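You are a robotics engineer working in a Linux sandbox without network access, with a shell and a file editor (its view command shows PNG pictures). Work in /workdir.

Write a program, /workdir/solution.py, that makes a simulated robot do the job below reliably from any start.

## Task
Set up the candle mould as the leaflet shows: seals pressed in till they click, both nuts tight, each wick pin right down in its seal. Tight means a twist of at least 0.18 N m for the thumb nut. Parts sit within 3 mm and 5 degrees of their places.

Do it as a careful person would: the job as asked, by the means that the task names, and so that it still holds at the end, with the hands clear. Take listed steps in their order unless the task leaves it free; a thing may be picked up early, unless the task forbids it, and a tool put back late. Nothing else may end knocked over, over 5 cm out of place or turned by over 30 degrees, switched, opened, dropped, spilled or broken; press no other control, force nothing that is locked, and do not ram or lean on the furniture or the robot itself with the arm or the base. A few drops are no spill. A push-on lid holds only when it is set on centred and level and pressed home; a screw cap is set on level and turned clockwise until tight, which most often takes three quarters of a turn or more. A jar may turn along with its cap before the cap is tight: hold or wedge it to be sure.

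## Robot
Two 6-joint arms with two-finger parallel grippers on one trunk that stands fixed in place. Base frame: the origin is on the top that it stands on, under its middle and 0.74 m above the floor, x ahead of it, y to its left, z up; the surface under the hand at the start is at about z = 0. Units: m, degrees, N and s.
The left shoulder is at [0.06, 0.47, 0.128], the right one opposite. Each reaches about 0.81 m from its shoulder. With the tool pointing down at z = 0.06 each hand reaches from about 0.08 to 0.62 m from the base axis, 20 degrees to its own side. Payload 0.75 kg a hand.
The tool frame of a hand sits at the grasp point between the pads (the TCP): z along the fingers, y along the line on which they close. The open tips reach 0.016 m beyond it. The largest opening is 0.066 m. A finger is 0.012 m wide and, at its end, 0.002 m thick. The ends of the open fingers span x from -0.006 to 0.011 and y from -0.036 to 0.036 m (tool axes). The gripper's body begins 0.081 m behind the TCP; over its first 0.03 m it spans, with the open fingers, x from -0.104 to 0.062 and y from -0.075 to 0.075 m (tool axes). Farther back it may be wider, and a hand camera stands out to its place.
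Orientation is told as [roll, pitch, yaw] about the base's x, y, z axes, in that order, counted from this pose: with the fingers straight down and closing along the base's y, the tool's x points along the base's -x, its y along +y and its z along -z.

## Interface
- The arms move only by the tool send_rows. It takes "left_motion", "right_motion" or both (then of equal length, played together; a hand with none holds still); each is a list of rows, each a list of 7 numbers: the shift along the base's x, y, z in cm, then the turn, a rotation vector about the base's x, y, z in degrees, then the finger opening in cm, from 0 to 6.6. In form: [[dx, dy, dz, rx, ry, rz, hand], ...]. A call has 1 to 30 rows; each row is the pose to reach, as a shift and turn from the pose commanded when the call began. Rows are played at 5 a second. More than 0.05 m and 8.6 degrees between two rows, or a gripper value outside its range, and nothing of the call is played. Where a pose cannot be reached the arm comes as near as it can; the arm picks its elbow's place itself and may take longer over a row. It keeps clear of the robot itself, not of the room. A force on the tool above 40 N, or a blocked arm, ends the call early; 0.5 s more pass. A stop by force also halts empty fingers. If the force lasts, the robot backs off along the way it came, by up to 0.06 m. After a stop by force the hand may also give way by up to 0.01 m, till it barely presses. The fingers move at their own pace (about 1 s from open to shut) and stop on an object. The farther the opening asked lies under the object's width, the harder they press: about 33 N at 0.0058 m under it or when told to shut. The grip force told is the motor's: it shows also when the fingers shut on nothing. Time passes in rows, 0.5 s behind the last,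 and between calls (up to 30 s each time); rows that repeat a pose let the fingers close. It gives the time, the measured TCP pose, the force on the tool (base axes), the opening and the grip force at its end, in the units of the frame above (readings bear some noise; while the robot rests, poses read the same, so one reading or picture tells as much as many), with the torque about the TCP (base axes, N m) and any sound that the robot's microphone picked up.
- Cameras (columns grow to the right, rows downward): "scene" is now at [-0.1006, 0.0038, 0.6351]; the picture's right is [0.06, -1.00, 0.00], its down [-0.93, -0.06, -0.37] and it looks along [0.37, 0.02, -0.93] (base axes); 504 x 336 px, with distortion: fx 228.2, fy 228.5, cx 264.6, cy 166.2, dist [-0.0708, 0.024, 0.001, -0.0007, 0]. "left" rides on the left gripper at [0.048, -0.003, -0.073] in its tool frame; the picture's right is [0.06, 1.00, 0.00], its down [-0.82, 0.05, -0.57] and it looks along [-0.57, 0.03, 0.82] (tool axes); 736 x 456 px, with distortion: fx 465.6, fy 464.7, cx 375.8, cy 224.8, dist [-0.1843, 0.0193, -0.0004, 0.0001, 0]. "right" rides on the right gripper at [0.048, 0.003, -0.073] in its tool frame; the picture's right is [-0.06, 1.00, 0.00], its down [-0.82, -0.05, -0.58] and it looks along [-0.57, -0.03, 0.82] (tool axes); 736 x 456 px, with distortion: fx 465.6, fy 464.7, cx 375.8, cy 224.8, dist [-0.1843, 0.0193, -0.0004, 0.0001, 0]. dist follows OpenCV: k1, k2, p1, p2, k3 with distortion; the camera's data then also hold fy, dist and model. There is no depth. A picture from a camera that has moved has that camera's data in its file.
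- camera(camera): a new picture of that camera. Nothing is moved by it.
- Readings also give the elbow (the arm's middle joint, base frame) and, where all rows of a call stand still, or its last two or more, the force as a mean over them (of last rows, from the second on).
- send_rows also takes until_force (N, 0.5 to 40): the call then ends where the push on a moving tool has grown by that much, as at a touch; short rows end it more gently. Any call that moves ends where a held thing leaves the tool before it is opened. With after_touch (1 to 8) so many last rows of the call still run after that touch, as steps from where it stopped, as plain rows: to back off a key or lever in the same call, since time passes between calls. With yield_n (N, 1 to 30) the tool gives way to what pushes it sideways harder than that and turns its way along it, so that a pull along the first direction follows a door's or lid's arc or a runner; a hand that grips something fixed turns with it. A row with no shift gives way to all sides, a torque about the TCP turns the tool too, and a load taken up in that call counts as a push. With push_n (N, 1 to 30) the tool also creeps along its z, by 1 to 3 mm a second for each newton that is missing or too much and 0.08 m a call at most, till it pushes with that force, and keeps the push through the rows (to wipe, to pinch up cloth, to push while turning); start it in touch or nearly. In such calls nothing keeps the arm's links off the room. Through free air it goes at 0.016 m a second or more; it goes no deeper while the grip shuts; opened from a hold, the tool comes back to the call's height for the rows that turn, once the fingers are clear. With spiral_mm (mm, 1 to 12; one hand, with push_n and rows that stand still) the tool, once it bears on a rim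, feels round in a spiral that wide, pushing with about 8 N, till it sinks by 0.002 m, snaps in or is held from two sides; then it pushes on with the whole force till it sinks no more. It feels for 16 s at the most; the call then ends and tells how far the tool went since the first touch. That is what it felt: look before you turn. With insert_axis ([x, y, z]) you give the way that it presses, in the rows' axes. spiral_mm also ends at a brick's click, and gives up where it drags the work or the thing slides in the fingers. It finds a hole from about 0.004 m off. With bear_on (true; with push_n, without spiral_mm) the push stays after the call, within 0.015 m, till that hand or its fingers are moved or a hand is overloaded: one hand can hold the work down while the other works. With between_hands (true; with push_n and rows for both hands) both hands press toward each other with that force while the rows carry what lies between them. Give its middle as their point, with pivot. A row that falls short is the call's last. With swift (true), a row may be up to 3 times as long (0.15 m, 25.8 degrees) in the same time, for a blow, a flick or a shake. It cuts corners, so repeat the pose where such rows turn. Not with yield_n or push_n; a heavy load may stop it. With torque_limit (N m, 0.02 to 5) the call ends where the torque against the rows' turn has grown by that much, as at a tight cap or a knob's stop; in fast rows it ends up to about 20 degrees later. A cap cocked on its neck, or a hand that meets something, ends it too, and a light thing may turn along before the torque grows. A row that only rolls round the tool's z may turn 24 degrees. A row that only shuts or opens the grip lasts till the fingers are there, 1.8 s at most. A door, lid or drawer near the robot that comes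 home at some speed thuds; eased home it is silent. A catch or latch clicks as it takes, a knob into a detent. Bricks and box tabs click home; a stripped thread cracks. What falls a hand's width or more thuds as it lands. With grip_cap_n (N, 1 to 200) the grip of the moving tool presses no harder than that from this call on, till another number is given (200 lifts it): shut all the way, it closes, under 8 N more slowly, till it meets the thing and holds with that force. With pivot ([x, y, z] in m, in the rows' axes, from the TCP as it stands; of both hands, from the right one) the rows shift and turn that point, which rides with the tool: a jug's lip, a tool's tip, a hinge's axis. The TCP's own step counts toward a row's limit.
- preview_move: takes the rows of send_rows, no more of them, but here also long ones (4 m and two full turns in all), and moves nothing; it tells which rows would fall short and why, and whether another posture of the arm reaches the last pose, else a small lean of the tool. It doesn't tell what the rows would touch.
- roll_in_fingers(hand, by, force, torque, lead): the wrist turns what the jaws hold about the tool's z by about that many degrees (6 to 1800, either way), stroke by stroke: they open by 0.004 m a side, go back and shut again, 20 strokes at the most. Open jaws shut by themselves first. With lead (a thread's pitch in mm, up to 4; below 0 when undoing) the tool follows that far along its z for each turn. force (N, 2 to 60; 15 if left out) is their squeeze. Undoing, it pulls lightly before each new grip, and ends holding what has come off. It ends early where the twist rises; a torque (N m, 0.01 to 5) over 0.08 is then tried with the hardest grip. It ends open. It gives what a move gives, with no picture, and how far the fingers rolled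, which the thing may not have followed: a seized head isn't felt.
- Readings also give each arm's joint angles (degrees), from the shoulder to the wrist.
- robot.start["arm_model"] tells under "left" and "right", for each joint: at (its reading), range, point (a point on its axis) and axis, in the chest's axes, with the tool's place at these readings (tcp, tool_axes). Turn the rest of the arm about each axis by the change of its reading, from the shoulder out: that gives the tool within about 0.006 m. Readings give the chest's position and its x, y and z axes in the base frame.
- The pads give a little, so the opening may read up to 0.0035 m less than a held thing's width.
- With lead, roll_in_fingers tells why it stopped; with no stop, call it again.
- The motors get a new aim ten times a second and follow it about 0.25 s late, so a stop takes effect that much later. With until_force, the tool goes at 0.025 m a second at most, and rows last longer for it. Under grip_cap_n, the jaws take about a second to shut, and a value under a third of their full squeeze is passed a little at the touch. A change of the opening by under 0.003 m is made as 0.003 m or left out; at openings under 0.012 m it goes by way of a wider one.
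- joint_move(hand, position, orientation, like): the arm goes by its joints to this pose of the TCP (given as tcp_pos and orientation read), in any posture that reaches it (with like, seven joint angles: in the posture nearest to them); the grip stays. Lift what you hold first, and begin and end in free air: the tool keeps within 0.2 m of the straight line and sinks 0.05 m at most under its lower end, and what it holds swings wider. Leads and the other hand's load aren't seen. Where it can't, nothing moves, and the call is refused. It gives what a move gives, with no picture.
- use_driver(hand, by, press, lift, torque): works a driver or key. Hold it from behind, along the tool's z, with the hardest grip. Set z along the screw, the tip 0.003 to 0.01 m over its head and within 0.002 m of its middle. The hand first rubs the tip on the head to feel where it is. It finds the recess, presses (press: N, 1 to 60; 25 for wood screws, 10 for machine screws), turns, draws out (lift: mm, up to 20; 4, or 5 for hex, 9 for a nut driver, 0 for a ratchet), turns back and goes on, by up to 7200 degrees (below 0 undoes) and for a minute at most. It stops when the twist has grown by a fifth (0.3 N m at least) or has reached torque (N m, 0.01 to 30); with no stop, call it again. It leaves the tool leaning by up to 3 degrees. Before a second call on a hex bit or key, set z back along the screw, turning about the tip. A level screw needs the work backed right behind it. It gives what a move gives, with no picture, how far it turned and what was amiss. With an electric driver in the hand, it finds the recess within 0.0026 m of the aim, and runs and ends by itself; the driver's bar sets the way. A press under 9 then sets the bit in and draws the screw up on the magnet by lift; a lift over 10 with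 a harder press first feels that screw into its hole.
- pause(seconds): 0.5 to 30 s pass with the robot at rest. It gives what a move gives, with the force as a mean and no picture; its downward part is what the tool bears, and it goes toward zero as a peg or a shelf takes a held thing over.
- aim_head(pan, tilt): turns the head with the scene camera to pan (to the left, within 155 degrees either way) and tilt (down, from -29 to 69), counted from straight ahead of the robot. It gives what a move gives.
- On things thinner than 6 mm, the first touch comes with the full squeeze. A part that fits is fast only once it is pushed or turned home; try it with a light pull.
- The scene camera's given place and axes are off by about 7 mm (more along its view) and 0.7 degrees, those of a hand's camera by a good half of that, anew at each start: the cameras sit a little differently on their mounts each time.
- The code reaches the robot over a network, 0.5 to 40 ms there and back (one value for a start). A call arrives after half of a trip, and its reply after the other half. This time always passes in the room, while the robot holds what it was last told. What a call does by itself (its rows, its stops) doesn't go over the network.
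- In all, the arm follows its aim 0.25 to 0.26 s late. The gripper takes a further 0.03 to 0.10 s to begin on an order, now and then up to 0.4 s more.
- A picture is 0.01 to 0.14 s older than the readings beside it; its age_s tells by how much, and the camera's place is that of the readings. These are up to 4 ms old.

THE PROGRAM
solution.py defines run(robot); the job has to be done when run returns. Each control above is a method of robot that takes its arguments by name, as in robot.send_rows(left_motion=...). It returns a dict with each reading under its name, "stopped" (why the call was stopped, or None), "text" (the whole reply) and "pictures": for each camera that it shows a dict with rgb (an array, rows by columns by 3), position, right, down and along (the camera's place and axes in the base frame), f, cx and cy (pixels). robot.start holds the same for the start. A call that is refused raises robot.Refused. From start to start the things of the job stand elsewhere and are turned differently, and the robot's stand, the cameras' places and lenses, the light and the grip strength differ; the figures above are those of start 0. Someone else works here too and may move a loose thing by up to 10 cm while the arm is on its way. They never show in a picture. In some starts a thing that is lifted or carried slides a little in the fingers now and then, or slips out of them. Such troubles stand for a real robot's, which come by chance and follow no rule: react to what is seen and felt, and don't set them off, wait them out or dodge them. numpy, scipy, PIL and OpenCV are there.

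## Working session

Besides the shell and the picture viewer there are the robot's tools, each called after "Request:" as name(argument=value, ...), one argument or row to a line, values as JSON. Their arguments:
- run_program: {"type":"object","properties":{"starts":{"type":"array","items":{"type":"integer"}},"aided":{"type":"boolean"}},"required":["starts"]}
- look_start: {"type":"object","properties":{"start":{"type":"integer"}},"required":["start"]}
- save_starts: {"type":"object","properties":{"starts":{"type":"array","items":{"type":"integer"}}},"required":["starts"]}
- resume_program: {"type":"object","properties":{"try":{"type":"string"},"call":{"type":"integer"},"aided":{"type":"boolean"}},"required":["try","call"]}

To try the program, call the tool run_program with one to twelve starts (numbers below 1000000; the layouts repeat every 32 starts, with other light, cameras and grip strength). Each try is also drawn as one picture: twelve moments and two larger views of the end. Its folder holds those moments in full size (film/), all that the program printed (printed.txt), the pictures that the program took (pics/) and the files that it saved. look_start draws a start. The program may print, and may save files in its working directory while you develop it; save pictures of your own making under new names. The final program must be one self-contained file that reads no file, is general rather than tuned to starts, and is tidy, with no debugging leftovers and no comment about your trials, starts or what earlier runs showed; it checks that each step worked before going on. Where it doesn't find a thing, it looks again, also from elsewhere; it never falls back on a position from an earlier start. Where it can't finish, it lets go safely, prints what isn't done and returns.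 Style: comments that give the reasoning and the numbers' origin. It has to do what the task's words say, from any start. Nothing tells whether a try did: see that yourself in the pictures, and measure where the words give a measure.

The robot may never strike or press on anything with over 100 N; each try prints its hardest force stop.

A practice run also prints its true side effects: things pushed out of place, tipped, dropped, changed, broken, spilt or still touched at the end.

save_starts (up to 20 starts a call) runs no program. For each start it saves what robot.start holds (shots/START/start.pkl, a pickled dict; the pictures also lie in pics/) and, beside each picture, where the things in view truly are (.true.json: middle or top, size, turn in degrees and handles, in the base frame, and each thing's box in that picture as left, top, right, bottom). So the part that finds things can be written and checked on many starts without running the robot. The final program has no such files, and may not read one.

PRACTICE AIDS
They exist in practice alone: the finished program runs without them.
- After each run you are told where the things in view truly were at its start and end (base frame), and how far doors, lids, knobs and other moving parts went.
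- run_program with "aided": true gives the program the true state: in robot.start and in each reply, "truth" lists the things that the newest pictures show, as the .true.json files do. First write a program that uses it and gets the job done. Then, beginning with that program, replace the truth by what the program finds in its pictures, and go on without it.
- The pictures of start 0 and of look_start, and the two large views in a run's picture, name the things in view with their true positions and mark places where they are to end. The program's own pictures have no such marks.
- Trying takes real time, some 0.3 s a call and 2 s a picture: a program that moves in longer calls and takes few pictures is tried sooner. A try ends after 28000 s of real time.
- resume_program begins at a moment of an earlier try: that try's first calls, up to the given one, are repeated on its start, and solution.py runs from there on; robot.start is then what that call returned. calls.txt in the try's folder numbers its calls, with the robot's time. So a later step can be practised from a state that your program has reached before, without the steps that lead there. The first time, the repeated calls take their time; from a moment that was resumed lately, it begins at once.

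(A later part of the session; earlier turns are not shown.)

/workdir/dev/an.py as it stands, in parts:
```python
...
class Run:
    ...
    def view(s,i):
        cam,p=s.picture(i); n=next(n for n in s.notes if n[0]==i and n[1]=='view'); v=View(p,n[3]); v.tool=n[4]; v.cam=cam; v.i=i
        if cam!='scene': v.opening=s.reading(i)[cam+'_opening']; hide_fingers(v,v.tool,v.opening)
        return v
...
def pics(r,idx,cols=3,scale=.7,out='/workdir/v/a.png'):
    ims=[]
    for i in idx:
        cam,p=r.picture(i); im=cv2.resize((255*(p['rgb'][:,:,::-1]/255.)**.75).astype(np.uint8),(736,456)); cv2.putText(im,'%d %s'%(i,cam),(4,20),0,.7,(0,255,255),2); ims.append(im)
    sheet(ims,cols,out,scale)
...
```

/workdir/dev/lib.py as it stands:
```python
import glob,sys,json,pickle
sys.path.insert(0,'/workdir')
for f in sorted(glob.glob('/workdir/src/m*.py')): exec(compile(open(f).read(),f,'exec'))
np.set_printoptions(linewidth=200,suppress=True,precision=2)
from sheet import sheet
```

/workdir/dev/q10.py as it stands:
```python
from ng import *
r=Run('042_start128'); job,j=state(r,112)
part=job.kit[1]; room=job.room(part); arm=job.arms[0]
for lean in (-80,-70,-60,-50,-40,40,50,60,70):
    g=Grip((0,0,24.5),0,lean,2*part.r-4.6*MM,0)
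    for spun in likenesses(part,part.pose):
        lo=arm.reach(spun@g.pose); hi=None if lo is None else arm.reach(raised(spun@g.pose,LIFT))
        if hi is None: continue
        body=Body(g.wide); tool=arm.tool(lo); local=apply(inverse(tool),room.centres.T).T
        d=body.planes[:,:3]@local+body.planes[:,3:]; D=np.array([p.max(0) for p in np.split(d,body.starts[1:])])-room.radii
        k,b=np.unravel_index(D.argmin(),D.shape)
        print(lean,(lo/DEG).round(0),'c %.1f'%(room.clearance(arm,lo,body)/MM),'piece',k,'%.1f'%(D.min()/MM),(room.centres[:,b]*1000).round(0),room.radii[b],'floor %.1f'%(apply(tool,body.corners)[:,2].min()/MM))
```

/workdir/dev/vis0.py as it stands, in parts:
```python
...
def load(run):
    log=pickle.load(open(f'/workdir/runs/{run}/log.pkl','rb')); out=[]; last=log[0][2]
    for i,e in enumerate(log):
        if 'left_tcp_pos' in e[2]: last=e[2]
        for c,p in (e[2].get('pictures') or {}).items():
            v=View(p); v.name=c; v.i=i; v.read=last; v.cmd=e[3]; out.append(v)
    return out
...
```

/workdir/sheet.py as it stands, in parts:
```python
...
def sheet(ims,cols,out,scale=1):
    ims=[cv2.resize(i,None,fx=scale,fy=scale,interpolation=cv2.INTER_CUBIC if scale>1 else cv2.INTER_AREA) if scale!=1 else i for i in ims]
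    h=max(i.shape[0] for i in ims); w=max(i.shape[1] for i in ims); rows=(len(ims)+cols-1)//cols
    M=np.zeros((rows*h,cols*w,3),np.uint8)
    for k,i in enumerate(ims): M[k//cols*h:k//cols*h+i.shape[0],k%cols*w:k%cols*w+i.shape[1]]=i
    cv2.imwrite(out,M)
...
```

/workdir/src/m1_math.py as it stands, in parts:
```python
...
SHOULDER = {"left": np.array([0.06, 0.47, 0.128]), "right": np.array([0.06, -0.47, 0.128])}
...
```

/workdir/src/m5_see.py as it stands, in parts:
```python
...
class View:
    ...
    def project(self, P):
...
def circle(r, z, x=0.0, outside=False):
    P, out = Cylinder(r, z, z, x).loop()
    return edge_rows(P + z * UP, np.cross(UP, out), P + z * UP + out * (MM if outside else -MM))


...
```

```bash
cd /workdir && ls shots | tr '\n' ' '; ls runs | tail -40 | tr '\n' ' '; cat dev/an.py | head -80; cd dev; python3 q8.py; python3 q10.py
```

```text
0 1 10 11 12 13 14 15 16 17 18 19 2 20 21 22 23 24 25 26 27 28 29 3 30 31 4 5 6 7 8 9 038_start3 038_start6 039_start100 039_start101 039_start102 039_start103 039_start104 039_start105 039_start106 039_start107 039_start108 039_start109 039_start110 039_start111 040_start112 040_start113 040_start114 040_start115 040_start116 040_start117 040_start118 040_start119 040_start120 040_start121 040_start122 040_start123 041_start0 042_start124 042_start125 042_start126 042_start127 042_start128 042_start129 042_start130 042_start131 042_start132 042_start133 042_start134 042_start135 043_start0 from lib import *
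exec(open('/workdir/dev/aid.py').read().split('RISE=')[0])
class Run:
    def __init__(s,name):
        s.dir=glob.glob(f'/workdir/runs/{name}')[0]; s.log,s.notes=pickle.load(open(s.dir+'/log.pkl','rb')); s.files={}
        for cam in('scene','left','right'):
            F=sorted(glob.glob(f'{s.dir}/pics/*_{cam}.png'),key=lambda f:int(f.split('/')[-1].split('_')[0])); I=[i for i,e in enumerate(s.log) if cam in (e[2].get('pictures') or {})]
            s.files.update({(i,cam):f for i,f in zip(I,F)})
    def truth(s,i):
        T=s.log[i][2].get('truth') or []; return T if isinstance(T,list) else T['things']
    def reading(s,i):
        while 'left_tcp_pos' not in s.log[i][2]: i-=1
        return s.log[i][2]
    def picture(s,i):
        cam,p=next(iter(s.log[i][2]['pictures'].items())); return cam,{**p,'rgb':cv2.imread(s.files[i,cam])[:,:,::-1].copy()}
    def view(s,i):
        cam,p=s.picture(i); n=next(n for n in s.notes if n[0]==i and n[1]=='view'); v=View(p,n[3]); v.tool=n[4]; v.cam=cam; v.i=i
        if cam!='scene': v.opening=s.reading(i)[cam+'_opening']; hide_fingers(v,v.tool,v.opening)
        return v
    def gauge(s):
        c=[n for n in s.notes if n[1]=='calibration']
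        if not c: return np.eye(4)
        for i in range(len(s.log)):
            b=[p for p in parts_from_truth(s.truth(i)) if p.kind=='base']
            if b: return c[-1][4]@inverse(b[0].pose)
        return np.eye(4)
def tw(x): return '(%s|%s)'%(' '.join('%.1f'%v for v in x[:3]/MM),' '.join('%.1f'%v for v in x[3:]/DEG))
def timeline(r,lo=0,hi=99999,skip=()):
    G=inverse(r.gauge())
    def versus(i,name,at):
        while i>0 and not r.truth(i): i-=1
        kind,size=next((v for k,v in NAMES.items() if Part(*v).name==name),(None,None))
        if kind is None: return ''
        m=apply(G@at,(0,0,Part(kind,size).height/2)); T=[t for t in r.truth(i) if NAMES.get(t['name'])==(kind,size)]
        if not T: return 'no truth'
        t=min(T,key=lambda t:norm(m-t['centre'])); return 'err %s tilt %.1f/%s'%(((m-t['centre'])/MM).round(1),tilt_of(at)/DEG,t['tilt'])
    for n in r.notes:
        i,k,a=n[0],n[1],n[2:]
        if not lo<=i<=hi or k in skip or k in('follow','offer','view'): continue
        t='%d %.0fs %s'%(i,r.reading(i)['time'],k)
        if k=='settle': print(t,a[1],tw(a[2]))
        elif k=='calibration': print(t,' '.join('%s%.1f/%.2f'%(h[0],m,s) for h,m,s in a[0]),[(o/DEG).round(1).tolist() for o,_,_ in a[1]])
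        elif k=='find': print(t,'missing',a[0],'hints',np.round(a[1],2).tolist())
        elif k=='plan': print('==',t,a[0],'cost %.1f'%a[1],*a[2:5],a[5][:3,3].round(3))
        elif k=='measure': print(t,a[0],'flip %.0f sup %.2f n %d'%a[1:4],'moved',tw(gap(a[5],a[4])),versus(i,a[0],a[4]))
        elif k=='grip': print(t,a[0],'short %.1f F %.0f'%(a[1]/MM,a[2]))
        elif k=='grasp': print(t,'sup %.2f n %d'%a[1:3],tw(a[3]),versus(i,a[0],a[4]))
        elif k=='local': print(t,'sup %.2f n %d'%a[1:3],tw(a[3]))
        elif k=='stage': print(t,'%.0f'%(a[1]/MM),tw(a[2]),a[3],r.log[i][2].get('heard',''))
        elif k=='mould': print(t,tw(a[0]),'sup %.2f n %d'%a[1:3])
        elif k=='seated': print(t,a[0],'sup %.2f n %d'%a[1:3],tw(a[3]))
        elif k=='gone': print(t,'%.2f w %.2f'%a[:2],tw(a[2]))
        elif k in('first','pull'): print(t,a[0]/MM,a[1])
        elif k=='poke': print(t,tw(a[0]),a[1])
        elif k=='wrench': print(t,'%.0f %.2f'%(a[0]/DEG,a[1]),end='; ')
        elif k=='stroke': print(t,a[0],'z %.2f turn %.0f T%.2f o%.1f'%(a[1]/MM,a[2]/DEG,a[3][2],a[4]/MM))
        else: print(t,*a)
def pics(r,idx,cols=3,scale=.7,out='/workdir/v/a.png'):
    ims=[]
    for i in idx:
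        cam,p=r.picture(i); im=cv2.resize((255*(p['rgb'][:,:,::-1]/255.)**.75).astype(np.uint8),(736,456)); cv2.putText(im,'%d %s'%(i,cam),(4,20),0,.7,(0,255,255),2); ims.append(im)
    sheet(ims,cols,out,scale)
if __name__=='__main__':
    r=Run(sys.argv[1]); a=[int(x) for x in sys.argv[2:4]]; timeline(r,*a,skip=sys.argv[4].split(',') if len(sys.argv)>4 else ())
medium seal [ 0.    0.34 -0.  ]
   left -50 -4.7 -0.8 [-75.   7. 144. -25.  76. -16.]
   left -40 -7.8 -1.0 [-76.  -3. 148. -26.  69. -23.]
   left -30 -10.3 -9.0 [-74. -17. 156. -28.  61. -38.]
   left -20 None
   left -10 None
   left 0 None
   left 10 None
   left 20 None
   left 30 -10.3 -9.0 [-76. -18. 156. -29.  62. 141.]
   left 40 -7.8 -1.0 [-76.  -4. 149. -26.  70. 157.]
   left 50 -4.7 -0.8 [-75.   6. 144. -26.  76. 163.]
   left 60 None
   right -50 None
   right -40 None
   right -30 None
   right -20 None
   right -10 None
   right 0 None
   right 10 None
   right 20 None
   right 30 None
   right 40 None
   right 50 None
   right 60 None
[ 0.39  0.01 -0.  ]
   left -30 1.3 2.0 [-44.  45.  65. -32.  68. -86.]
   left -20 -6.9 -6.6 [ -47.   44.   65.  -21.   66. -100.]
   left -10 2.5 2.9 [-51.  55.  42.  -9.  88. -62.]
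   left 0 -6.8 -6.8 [-55.  49.  52.   0.  79. -85.]
   left 10 -6.4 -9.1 [-58.  47.  57.  10.  74. -79.]
   left 20 -6.0 -6.1 [-48.  55.  42. -19.  89. 110.]
   left 30 -3.5 -6.2 [-44.  43.  69. -32.  64.  89.]
   right -30 -6.4 -13.0 [ 50.  37.  81.  27.  39. 129.]
   right -20 -4.5 -4.5 [49. 53. 48. 21. 78. 93.]
   right -10 -4.4 -5.7 [52. 54. 44. 11. 81. 99.]
   right 0 None
   right 10 -6.4 -9.0 [58. 48. 54. -6. 70. 42.]
   right 20 -2.9 -2.5 [ 49.  53.  47.  21.  78. -87.]
   right 30 -8.0 -8.5 [ 46.  56.  44.  31.  82. -97.]
-80 [-41.  30. 151. -41.  79.   1.] c -63.4 piece 4 -21.8 [ 60. 470.  60.] 0.075 floor -63.4
-80 [-36.  30. 154. -42.  77.   3.] c -63.4 piece 4 -28.6 [ 60. 470.  60.] 0.075 floor -63.4
-80 [-74.  33. 132. -25.  94.  -7.] c -63.4 piece 0 -3.5 [ 22. 367.  25.] 0.005 floor -63.4
-80 [-70.  32. 134. -28.  92.  -6.] c -63.4 piece 0 -4.4 [ 22. 367.  25.] 0.005 floor -63.4
-80 [-66.  32. 136. -30.  91.  -6.] c -63.4 piece 0 -6.3 [ 36. 363.  25.] 0.005 floor -63.4
-80 [-62.  31. 138. -32.  89.  -6.] c -63.4 piece 2 -10.0 [ 49. 361.  25.] 0.005 floor -63.4
-80 [-58.  31. 141. -34.  87.  -5.] c -63.4 piece 2 -14.9 [ 64. 360.  25.] 0.005 floor -63.4
-80 [-54.  30. 143. -35.  85.  -4.] c -63.4 piece 4 -16.5 [105. 369.  25.] 0.005 floor -63.4
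-80 [-50.  30. 146. -37.  83.  -3.] c -63.4 piece 4 -16.0 [105. 369.  25.] 0.005 floor -63.4
-80 [-45.  30. 148. -39.  81.  -1.] c -63.4 piece 4 -16.5 [ 60. 470.  60.] 0.075 floor -63.4
-70 [-42.  19. 154. -41.  75.  -5.] c -42.1 piece 4 -21.8 [ 60. 470.  60.] 0.075 floor -42.1
-70 [-75.  25. 135. -25.  88.  -9.] c -42.1 piece 0 -3.6 [ 22. 367.  25.] 0.005 floor -42.1
-70 [-71.  24. 137. -27.  87.  -9.] c -42.1 piece 0 -4.5 [ 22. 367.  25.] 0.005 floor -42.1
-70 [-67.  23. 139. -29.  85.  -9.] c -42.1 piece 0 -6.1 [ 36. 363.  25.] 0.005 floor -42.1
-70 [-63.  22. 141. -31.  84.  -9.] c -42.1 piece 2 -9.5 [ 49. 361.  25.] 0.005 floor -42.1
-70 [-59.  22. 144. -33.  82.  -8.] c -42.1 piece 2 -14.2 [ 49. 361.  25.] 0.005 floor -42.1
-70 [-55.  21. 146. -35.  80.  -8.] c -42.1 piece 2 -13.5 [ 64. 360.  25.] 0.005 floor -42.1
-70 [-51.  20. 149. -37.  78.  -7.] c -42.1 piece 4 -12.6 [ 60. 470.  60.] 0.075 floor -42.1
-70 [-47.  20. 152. -39.  77.  -6.] c -42.1 piece 4 -16.5 [ 60. 470.  60.] 0.075 floor -42.1
-60 [-76.  16. 138. -24.  83. -12.] c -18.7 piece 0 -3.8 [ 22. 367.  25.] 0.005 floor -18.7
-60 [-72.  16. 140. -26.  81. -12.] c -18.7 piece 0 -4.6 [ 22. 367.  25.] 0.005 floor -18.7
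-60 [-69.  15. 142. -28.  80. -12.] c -18.7 piece 0 -5.7 [ 36. 363.  25.] 0.005 floor -18.7
-60 [-65.  14. 145. -31.  78. -13.] c -18.7 piece 2 -8.6 [ 49. 361.  25.] 0.005 floor -18.7
-60 [-61.  12. 147. -33.  77. -13.] c -18.7 piece 2 -10.2 [ 49. 361.  25.] 0.005 floor -18.7
-60 [-58.  11. 149. -35.  75. -13.] c -18.7 piece 2 -10.6 [ 49. 361.  25.] 0.005 floor -18.7
-60 [-54.  10. 152. -37.  74. -12.] c -18.7 piece 4 -12.6 [ 60. 470.  60.] 0.075 floor -18.7
-60 [-50.   9. 154. -39.  72. -12.] c -18.7 piece 4 -16.5 [ 60. 470.  60.] 0.075 floor -18.7
-50 [-75.   7. 144. -25.  76. -16.] c -4.7 piece 0 -4.7 [ 22. 367.  25.] 0.005 floor 5.9
-50 [-72.   6. 145. -27.  75. -17.] c -5.6 piece 0 -5.6 [ 22. 367.  25.] 0.005 floor 5.9
-50 [-68.   5. 147. -30.  73. -18.] c -10.1 piece 4 -10.1 [ 60. 470.  60.] 0.075 floor 5.9
-50 [-65.   3. 150. -32.  72. -18.] c -9.4 piece 4 -9.4 [ 60. 470.  60.] 0.075 floor 5.9
-50 [-61.   2. 152. -34.  71. -19.] c -10.3 piece 4 -10.3 [ 60. 470.  60.] 0.075 floor 5.9
-50 [-58.   0. 154. -36.  69. -19.] c -12.6 piece 4 -12.6 [ 60. 470.  60.] 0.075 floor 5.9
-50 [-54.  -2. 157. -38.  68. -20.] c -16.5 piece 4 -16.5 [ 60. 470.  60.] 0.075 floor 5.9
-40 [-76.  -3. 148. -26.  69. -23.] c -7.8 piece 4 -7.8 [ 60. 470.  60.] 0.075 floor 14.2
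-40 [-73.  -4. 150. -28.  68. -24.] c -10.1 piece 4 -10.1 [ 60. 470.  60.] 0.075 floor 14.2
-40 [-70.  -6. 152. -30.  67. -26.] c -9.4 piece 4 -9.4 [ 60. 470.  60.] 0.075 floor 14.2
-40 [-67.  -8. 154. -32.  66. -27.] c -10.3 piece 4 -10.3 [ 60. 470.  60.] 0.075 floor 14.2
-40 [-64. -10. 156. -34.  65. -28.] c -12.6 piece 4 -12.6 [ 60. 470.  60.] 0.075 floor 14.2
40 [-76.  -4. 149. -26.  70. 157.] c -7.8 piece 4 -7.8 [ 60. 470.  60.] 0.075 floor 14.2
40 [-73.  -6. 151. -28.  69. 155.] c -10.1 piece 4 -10.1 [ 60. 470.  60.] 0.075 floor 14.2
40 [-70.  -7. 153. -30.  68. 154.] c -9.4 piece 4 -9.4 [ 60. 470.  60.] 0.075 floor 14.2
40 [-68.  -9. 155. -32.  67. 152.] c -10.3 piece 4 -10.3 [ 60. 470.  60.] 0.075 floor 14.2
40 [-65. -11. 157. -34.  66. 150.] c -12.6 piece 4 -12.6 [ 60. 470.  60.] 0.075 floor 14.2
50 [-75.   6. 144. -26.  76. 163.] c -4.7 piece 1 -4.7 [ 22. 367.  25.] 0.005 floor 14.4
50 [-72.   5. 146. -28.  75. 163.] c -5.6 piece 1 -5.6 [ 22. 367.  25.] 0.005 floor 14.4
50 [-69.   3. 148. -30.  74. 162.] c -10.1 piece 4 -10.1 [ 60. 470.  60.] 0.075 floor 14.4
50 [-65.   2. 150. -32.  73. 161.] c -9.4 piece 4 -9.4 [ 60. 470.  60.] 0.075 floor 14.4
50 [-62.   0. 152. -34.  71. 160.] c -10.3 piece 4 -10.3 [ 60. 470.  60.] 0.075 floor 14.4
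50 [-59.  -1. 155. -36.  70. 160.] c -12.6 piece 4 -12.6 [ 60. 470.  60.] 0.075 floor 14.4
```

```bash
cd /workdir && cat runs/043_start0/printed.txt | cut -c1-260 | head -60; ls runs/042_start128 runs/042_start128/pics | head -50; cat runs/042_start128/printed.txt
```

```text
left [-74.  10. 100.   0.  70.   0.] [168.  93. 111.] ok
left [-78.  10. 100.   0.  70.   0.] [142.  86. 111.] row 5, 6, 7, 8, 9 (row 5: the arm would meet the robot's body; short by 0.006 m and 1.0 degrees; no clear posture reaches the last pose from here; it 
left [-85.  10. 100.   0.  70.   0.] [ 94.  79. 111.] row 5, 6, 7, 8, 9 (row 5: the arm would meet the robot's body; short by 0.044 m and 8.0 degrees; no clear posture reaches the last pose from here; it 
left [-100.   10.  100.    0.   70.    0.] [ -8.  83. 111.] row 4, 5, 6, 7, 8, 9 (row 4: the arm would meet the robot's body; short by 0.017 m and 3.0 degrees; no clear posture reaches the last pose from here)
left [-120.   10.  100.    0.   70.    0.] [-136.  130.  111.] row 4, 5, 6, 7, 8, 9 (row 4: the arm would meet the robot's body; short by 0.096 m and 19.0 degrees; no clear posture reaches the last pose from here)
left [-140.   10.  100.    0.   70.    0.] [-241.  218.  111.] row 3, 4, 5, 6, 7, 8, 9 (row 3: the arm would meet the robot's body; short by 0.036 m and 8.0 degrees; no clear posture reaches the last pose from her
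right [ 74.  10. 100.  -0.  70.  -0.] [168. -93. 111.] ok
right [ 78.  10. 100.  -0.  70.  -0.] [142. -86. 111.] row 5, 6, 7, 8, 9 (row 5: the arm would meet the robot's body; short by 0.006 m and 1.0 degrees; no clear posture reaches the last pose from here; it 
right [ 85.  10. 100.  -0.  70.  -0.] [ 94. -79. 111.] row 5, 6, 7, 8, 9 (row 5: the arm would meet the robot's body; short by 0.044 m and 9.0 degrees; no clear posture reaches the last pose from here; it 
right [100.  10. 100.  -0.  70.  -0.] [ -8. -83. 111.] row 4, 5, 6, 7, 8, 9 (row 4: the arm would meet the robot's body; short by 0.017 m and 3.0 degrees; no clear posture reaches the last pose from here)
right [120.  10. 100.  -0.  70.  -0.] [-136. -130.  111.] row 4, 5, 6, 7, 8, 9 (row 4: the arm would meet the robot's body; short by 0.096 m and 20.0 degrees; no clear posture reaches the last pose from here)
right [140.  10. 100.  -0.  70.  -0.] [-241. -218.  111.] row 3, 4, 5, 6, 7, 8, 9 (row 3: the arm would meet the robot's body; short by 0.036 m and 8.0 degrees; no clear posture reaches the last pose from her
left [-81.   4. 143. -24.  74. -18.] [  2. 335.  28.] row 5, 6, 7, 8, 9 (row 5: the arm would meet the robot's body; short by 0.025 m and 4.0 degrees; no clear posture reaches the last pose from here)
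left [-81. -13. 153. -26.  62. -34.] [  2. 338.  30.] row 5, 6, 7, 8, 9 (row 5: the arm would meet the robot's body; short by 0.022 m and 2.0 degrees; no clear posture reaches the last pose from here)
left [-91.   7. 139. -18.  77. -14.] [  0. 334.  28.] row 5, 6, 7, 8, 9 (row 5: the arm would meet the robot's body; short by 0.072 m and 12.0 degrees; no clear posture reaches the last pose from here)
left [-90.  -7. 147. -19.  66. -24.] [  1. 336.  30.] row 5, 6, 7, 8, 9 (row 5: the arm would meet the robot's body; short by 0.07 m and 10.0 degrees; no clear posture reaches the last pose from here)
left [-91. -19. 154. -19.  58. -43.] [  1. 338.  31.] row 5, 6, 7, 8, 9 (row 5: the arm would meet the robot's body; short by 0.075 m and 8.0 degrees; no clear posture reaches the last pose from here)
left [-100.    9.  135.  -11.   79.   -9.] [ -2. 334.  28.] row 4, 5, 6, 7, 8, 9 (row 4: the arm would meet the robot's body; short by 0.017 m and 3.0 degrees; no clear posture reaches the last pose from here)
left [-102.   -3.  142.  -10.   70.  -13.] [ -2. 335.  30.] row 4, 5, 6, 7, 8, 9 (row 4: the arm would meet the robot's body; short by 0.027 m and 5.0 degrees; no clear posture reaches the last pose from here)
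left [-101.  -12.  148.  -11.   62.  -23.] [ -1. 336.  31.] row 4, 5, 6, 7, 8, 9 (row 4: the arm would meet the robot's body; short by 0.024 m and 4.0 degrees; no clear posture reaches the last pose from here)
left [-118.   11.  133.    1.   81.    1.] [ -7. 335.  28.] row 4, 5, 6, 7, 8, 9 (row 4: the arm would meet the robot's body; short by 0.089 m and 18.0 degrees; no clear posture reaches the last pose from here)
left [-118.   -1.  140.    1.   71.    2.] [ -6. 336.  30.] row 4, 5, 6, 7, 8, 9 (row 4: the arm would meet the robot's body; short by 0.087 m and 18.0 degrees; no clear posture reaches the last pose from here)
left [-117.  -10.  146.    1.   64.    2.] [ -6. 337.  31.] row 4, 5, 6, 7, 8, 9 (row 4: the arm would meet the robot's body; short by 0.086 m and 18.0 degrees; no clear posture reaches the last pose from here)
left [-117.  -28.  157.    0.   51.   87.] [ -5. 342.  33.] row 4, 5, 6, 7, 8, 9 (row 4: the arm would meet the robot's body; short by 0.085 m and 29.0 degrees; no clear posture reaches the last pose from here)
left [  0. -20. 155.   0.  60.   0.] [174. 470.  25.] row 9 (row 9: the arm would meet the robot's body; short by 0.014 m and 1.0 degrees; no clear posture reaches the last pose from here)
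left [  0. -20. 160.   0.  60.   0.] [138. 470.  13.] row 9 (row 9: the arm would meet the robot's body; short by 0.056 m and 3.0 degrees; no clear posture reaches the last pose from here)
left [  0. -20. 165.   0.  60.   0.] [101. 470.   4.] row 9 (row 9: the arm would meet the robot's body; short by 0.096 m and 5.0 degrees; no clear posture reaches the last pose from here)
left [  0. -20. 170.   0.  60.   0.] [ 64. 470.  -2.] row 8, 9 (row 8: the arm would meet the robot's body; short by 0.019 m and 1.0 degrees; no clear posture reaches the last pose from here)
left [ 60.  10. 100.   0.  70.   0.] [256. 810. 111.] ok
left [ 70.  10. 100.   0.  70.   0.] [194. 839. 111.] row 5, 6, 7, 8, 9 (row 5: the arm would meet the robot's body; short by 0.024 m and 5.0 degrees; no clear posture reaches the last pose from here; it 
left [ 90.  10. 100.   0.  70.   0.] [ 60. 863. 111.] row 4, 5, 6, 7, 8, 9 (row 4: the arm would meet the robot's body; short by 0.033 m and 7.0 degrees; no clear posture reaches the last pose from here)
left [  0.  10. 100.   0.  15.   0.] [616. 470. 196.] ok
left [  0.  10. 100.   0.   5.   0.] [634. 470. 226.] ok
left [  0.  10. 100.   0. -10.   0.] [649. 470. 276.] ok
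left [  0.  10. 100.   0. 121.   0.] [297. 470. 185.] ok
left [  0.  10. 100.   0. 125.   0.] [289. 470. 196.] ok
real 31 cpu 1 calls 41
runs/042_start128:
calls.txt
film
film.png
log.pkl
pics
printed.txt
solution.py
trace.txt

runs/042_start128/pics:
000_left.json
000_left.png
000_right.json
000_right.png
000_scene.json
000_scene.png
004_left.json
004_left.png
007_right.json
007_right.png
009_scene.json
009_scene.png
011_scene.json
011_scene.png
014_left.json
014_left.png
018_left.json
018_left.png
022_left.json
022_left.png
026_left.json
026_left.png
030_left.json
030_left.png
035_right.json
035_right.png
039_right.json
039_right.png
043_right.json
043_right.png
047_right.json
047_right.png
049_right.json
049_right.png
052_scene.json
052_scene.png
056_left.json
056_left.png
059_left.json
medium seal: no grip gets the medium seal to its seat
medium seal: no grip gets the medium seal to its seat
medium seal: no grip gets the medium seal to its seat
Stopped: the medium seal can't be got at. Steps not done: seal, tube, pan, bridge, nut, tightening, pin.
real 703 cpu 103 calls 115
```

```bash
cd /workdir && python3 - <<'E'
import cv2,glob
F=sorted(glob.glob('runs/042_start128/pics/*.png'))
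print(F)
E
cat shots/0/pics/*scene*true.json | python3 -c "
import json,sys
d=json.load(sys.stdin)
T=d if isinstance(d,list) else d.get('things',d)
for t in T: print(t.get('name'),t.get('centre'),t.get('turn'))
"
```

```text
['runs/042_start128/pics/000_left.png', 'runs/042_start128/pics/000_right.png', 'runs/042_start128/pics/000_scene.png', 'runs/042_start128/pics/004_left.png', 'runs/042_start128/pics/007_right.png', 'runs/042_start128/pics/009_scene.png', 'runs/042_start128/pics/011_scene.png', 'runs/042_start128/pics/014_left.png', 'runs/042_start128/pics/018_left.png', 'runs/042_start128/pics/022_left.png', 'runs/042_start128/pics/026_left.png', 'runs/042_start128/pics/030_left.png', 'runs/042_start128/pics/035_right.png', 'runs/042_start128/pics/039_right.png', 'runs/042_start128/pics/043_right.png', 'runs/042_start128/pics/047_right.png', 'runs/042_start128/pics/049_right.png', 'runs/042_start128/pics/052_scene.png', 'runs/042_start128/pics/056_left.png', 'runs/042_start128/pics/059_left.png', 'runs/042_start128/pics/062_left.png', 'runs/042_start128/pics/067_right.png', 'runs/042_start128/pics/071_left.png', 'runs/042_start128/pics/075_right.png', 'runs/042_start128/pics/081_left.png', 'runs/042_start128/pics/091_left.png', 'runs/042_start128/pics/107_right.png', 'runs/042_start128/pics/114_left.png', 'runs/042_start128/pics/123_left.png', 'runs/042_start128/pics/137_right.png']
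small mould tube [0.332, 0.099, 0.038] None
medium mould tube [0.269, 0.177, 0.038] None
large mould tube [0.505, 0.273, 0.038] None
pouring pan [0.03, -0.262, 0.011] None
wick bridge [0.176, -0.35, 0.008] None
wick pin [0.336, 0.284, 0.072] None
wick pin [0.336, 0.24, 0.072] None
wick pin [0.336, 0.194, 0.072] None
small seal [0.06, 0.167, 0.014] None
medium seal [-0.003, 0.341, 0.014] None
large seal [0.156, 0.136, 0.014] None
thumb nut [0.299, -0.17, 0.008] None
thumb nut [0.275, -0.352, 0.008] None
amber pane [0.285, -0.56, 0.044] None
amber pane [0.285, -0.608, 0.044] None
mould leaflet [0.484, -0.054, 0.133] None
```

View /workdir/runs/042_start128/film.png

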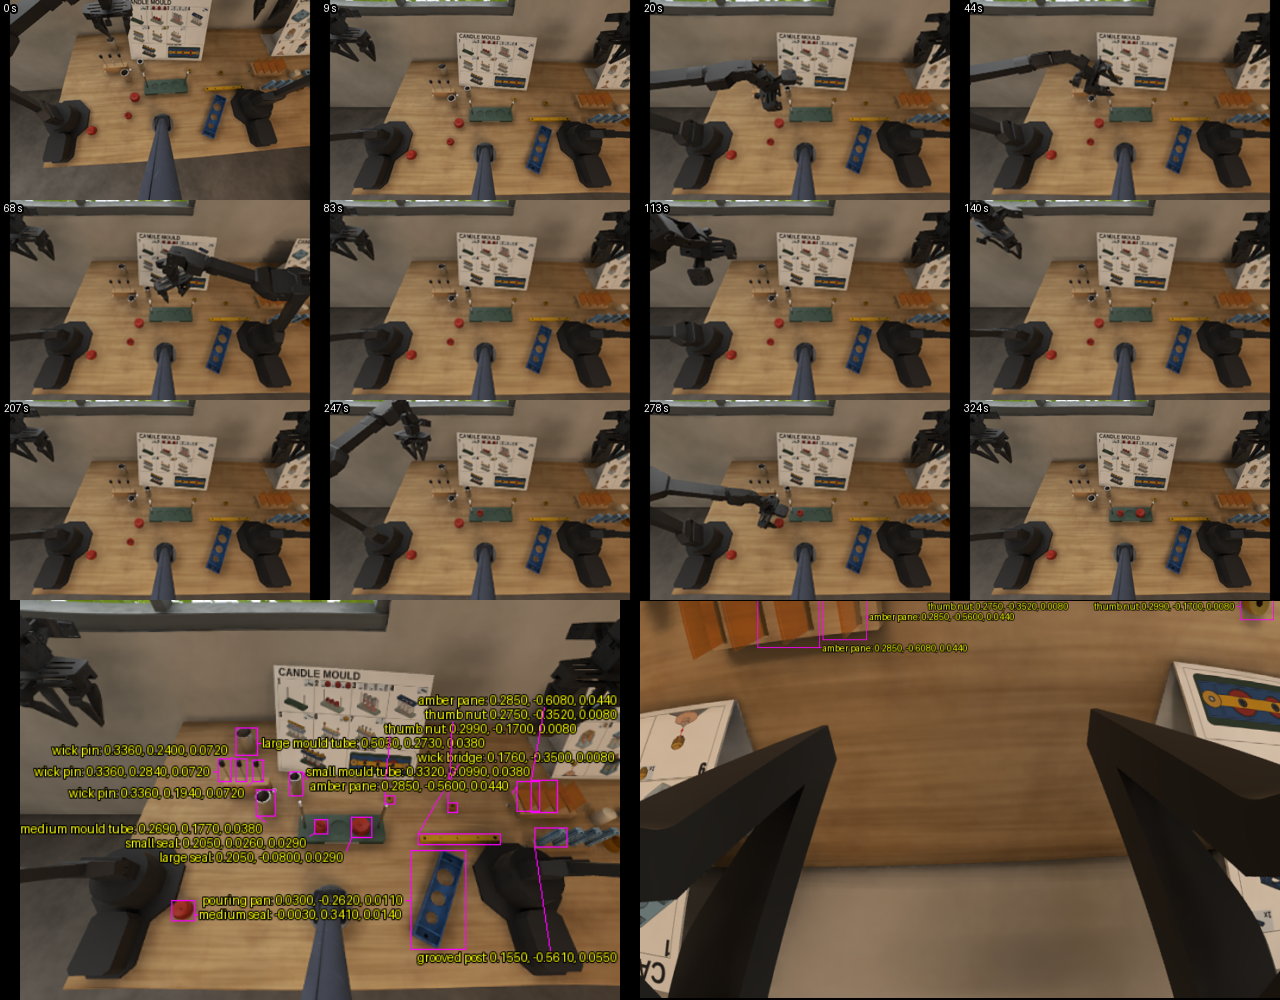

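```bash
cd /workdir/dev && cat > q11.py <<'E'
from ng import *
r=Run('042_start128')
I=[i for i,e in enumerate(r.log) if (e[2].get('pictures') or {}) and i>0]
print(I)
pics(r,I[12:],cols=4,scale=.5)
E
python3 q11.py; sed -n 1,80p ../src/m5_see.py
```

```text
[4, 6, 8, 10, 12, 15, 18, 21, 24, 28, 31, 34, 37, 39, 41, 44, 46, 48, 52, 55, 58, 63, 72, 86, 92, 100, 112]
# ---------------------------------------------------------------------------
# Pictures
# ---------------------------------------------------------------------------

def ramp(x, a, b):
    return np.clip((x - a) / (b - a), 0, 1)


def colour_cues(image):
    """Maps from 0 to 255 of how red, green, ... each pixel is. Hues are log ratios of the
    channels, which shading leaves alone, and the wooden top sets the white balance."""
    red, green, blue = cv2.split(np.log(image + 5))
    warm, cool = red - green, blue - green
    wood = ((warm > 0.1) & (warm < 0.6) & (cool < -0.25) & (cool > -0.9) & (green > 4))[::4, ::4]
    if wood.mean() > 0.1:
        warm += 0.26 - np.median(warm[::4, ::4][wood])
        cool -= 0.39 + np.median(cool[::4, ::4][wood])
    cues = {"red": ramp(warm, 0.45, 0.75),
            "green": ramp(warm, 0.08, -0.06) * ramp(cool, 0.25, 0.12),
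            "blue": ramp(cool, -0.05, 0.2) * ramp(warm, 0, -0.12),
            "yellow": ramp(cool, -0.58, -0.85) * ramp(warm, 0.75, 0.55),
            "white": ramp(cool, -0.32, -0.2) * ramp(warm, -0.05, 0.03) * ramp(green, 4, 4.4),
            "dark": ramp((red + green + blue) / 3, 5.6, 1.6)}
    return {name: np.uint8(cue * 255) for name, cue in cues.items()}


class View:
    """A picture with the camera's pose; `depth` tells where the robot itself is in the way."""

    def __init__(self, picture, at, slack=5 * MM):
        """slack is how far off its place the view may show a thing."""
        self.pose, self.slack, self.dist = at, slack, picture["dist"]
        self.rgb = picture["rgb"]  # DEV
        self.focal = np.array([picture["f"], picture["fy"]])
        self.centre = np.array([picture["cx"], picture["cy"]])
        image = cv2.GaussianBlur(np.float32(picture["rgb"]), (0, 0), 0.8)
        self.size = np.array(image.shape[1::-1])
        self.depth = np.full(image.shape[:2], 255, np.uint8)       # centimetres
        self.cues = {**colour_cues(image), "any": image}

    def depths(self, P):
        return (P - self.pose[:3, 3]) @ self.pose[:3, 2]

    def sharpness(self, P):
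        """How much the view counts at these points: fully from 1.2 pixels a millimetre on, and
        less where it grazes the table."""
        ray = self.pose[:3, 3] - P
        distance = np.linalg.norm(ray, axis=-1)
        return np.float32(np.minimum(self.focal[0] / 1200 / distance, 1) * ramp(ray[..., 2] / distance, 0.1, 0.8))

    def project(self, P):
        L = apply(inverse(self.pose), P)
        z = np.maximum(L[..., 2], 1e-4)
        x, y = L[..., 0] / z, L[..., 1] / z
        k1, k2, p1, p2, _ = self.dist
        r = np.minimum(x * x + y * y, 2)          # the lens model holds no farther out
        g = 1 + k1 * r + k2 * r * r
        return np.stack([x * g + 2 * p1 * x * y + p2 * (r + 2 * x * x),
                         y * g + 2 * p2 * x * y + p1 * (r + 2 * y * y)], -1) * self.focal + self.centre

    @staticmethod
    def sample(image, uv, how=cv2.INTER_LINEAR):
        """uv has the shape (rows, columns, 2)."""
        return np.float32(cv2.remap(image, np.float32(uv), None, how, borderMode=cv2.BORDER_REPLICATE))

    def block(self, polygon, depth=0.0, grow=0):
        layer = np.full_like(self.depth, 255)
        corners, level = np.int32(np.clip(polygon, -9000, 9000)), int(depth * 100)
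        cv2.fillPoly(layer, [corners], level)
        cv2.polylines(layer, [corners], True, level, 2 * grow + 1)
        np.minimum(self.depth, layer, out=self.depth)

    def block_balls(self, balls):
        depths = self.depths(balls[:, :3])
        for k in np.argsort(-depths):
            uv = self.project(balls[k, :3])
            if depths[k] > 0.05 and np.abs(uv - self.centre).max() < 600:
                radius = int(self.focal[0] * balls[k, 3] / depths[k]) + 1
                cv2.circle(self.depth, np.int32(uv).tolist(), radius, int(depths[k] * 100), -1)
```

View /workdir/v/a.png

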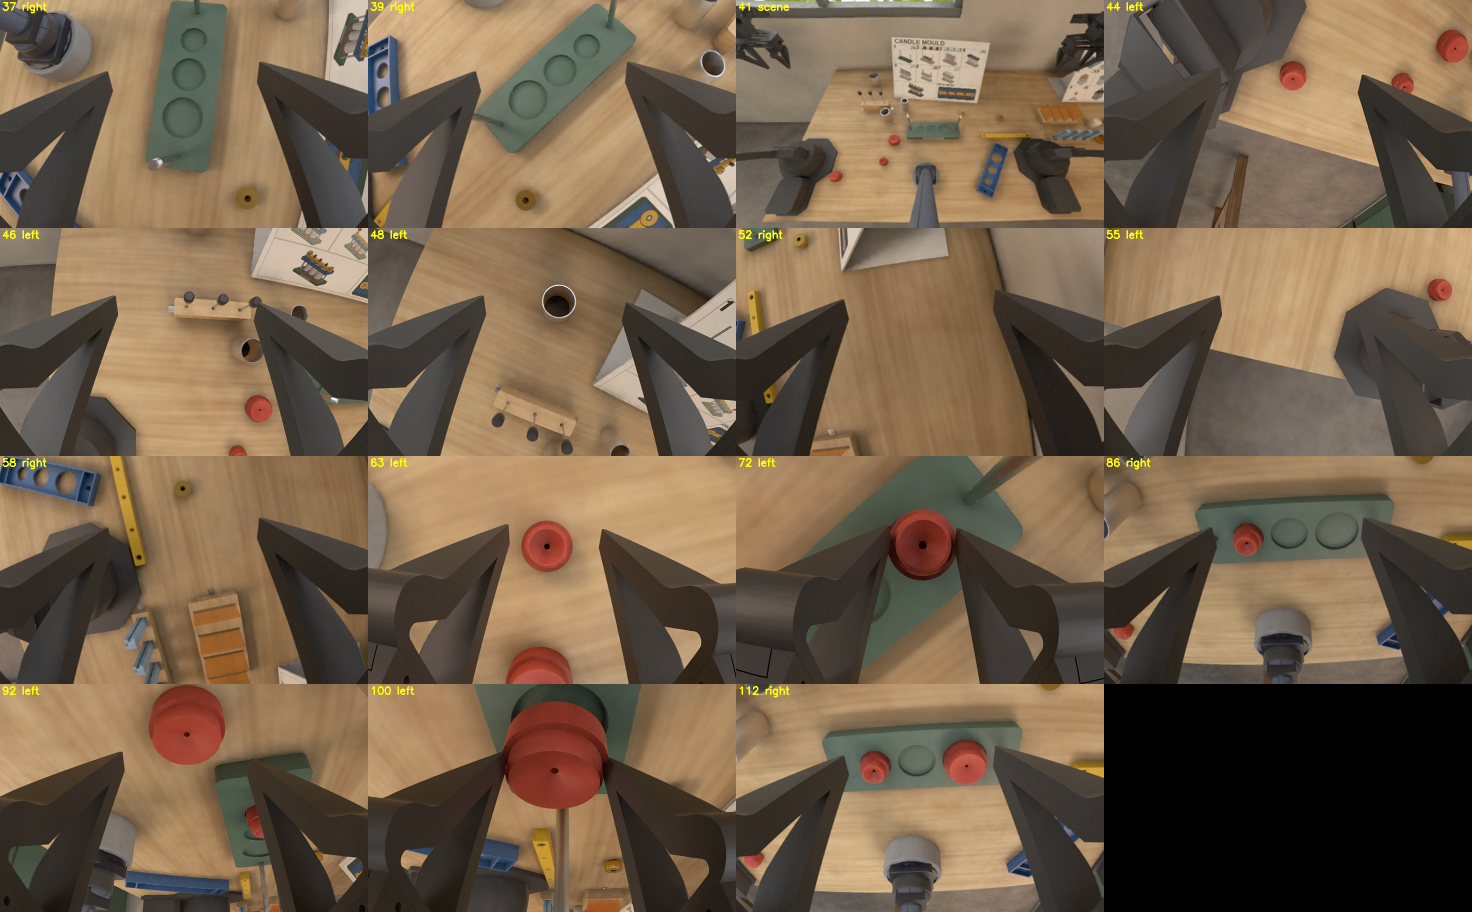

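```bash
cd /workdir/dev && cat > q11.py <<'E'
from ng import *
r=Run('042_start128')
ims=[]
for i in (44,46,55,58):
    v=r.view(i); im=(255*(v.rgb[:,:,::-1]/255.)**.55).astype(np.uint8).copy()
    sh=SHOULDER['left' if i<58 else 'right'][:2]
    for z,c in((0,(0,255,0)),(.025,(0,0,255))):
        a=np.radians(np.arange(0,361,45)+float(sys.argv[2])); R=float(sys.argv[1])
        P=np.c_[sh[0]+R*np.cos(a),sh[1]+R*np.sin(a),0*a+z]
        for p in v.project(P): cv2.circle(im,tuple(np.int32(p).tolist()),2,c,-1)
    for z in (.03,.06,.09):
        a=np.radians(np.arange(0,361,6)); P=np.c_[sh[0]+.06*np.cos(a),sh[1]+.06*np.sin(a),0*a+z]
        for p in v.project(P): cv2.circle(im,tuple(np.int32(p).tolist()),1,(255,255,0),-1)
    ims.append(im)
sheet(ims,2,'/workdir/v/a.png',1.1)
E
python3 q11.py .11 22.5
```

```text
(no output)
```

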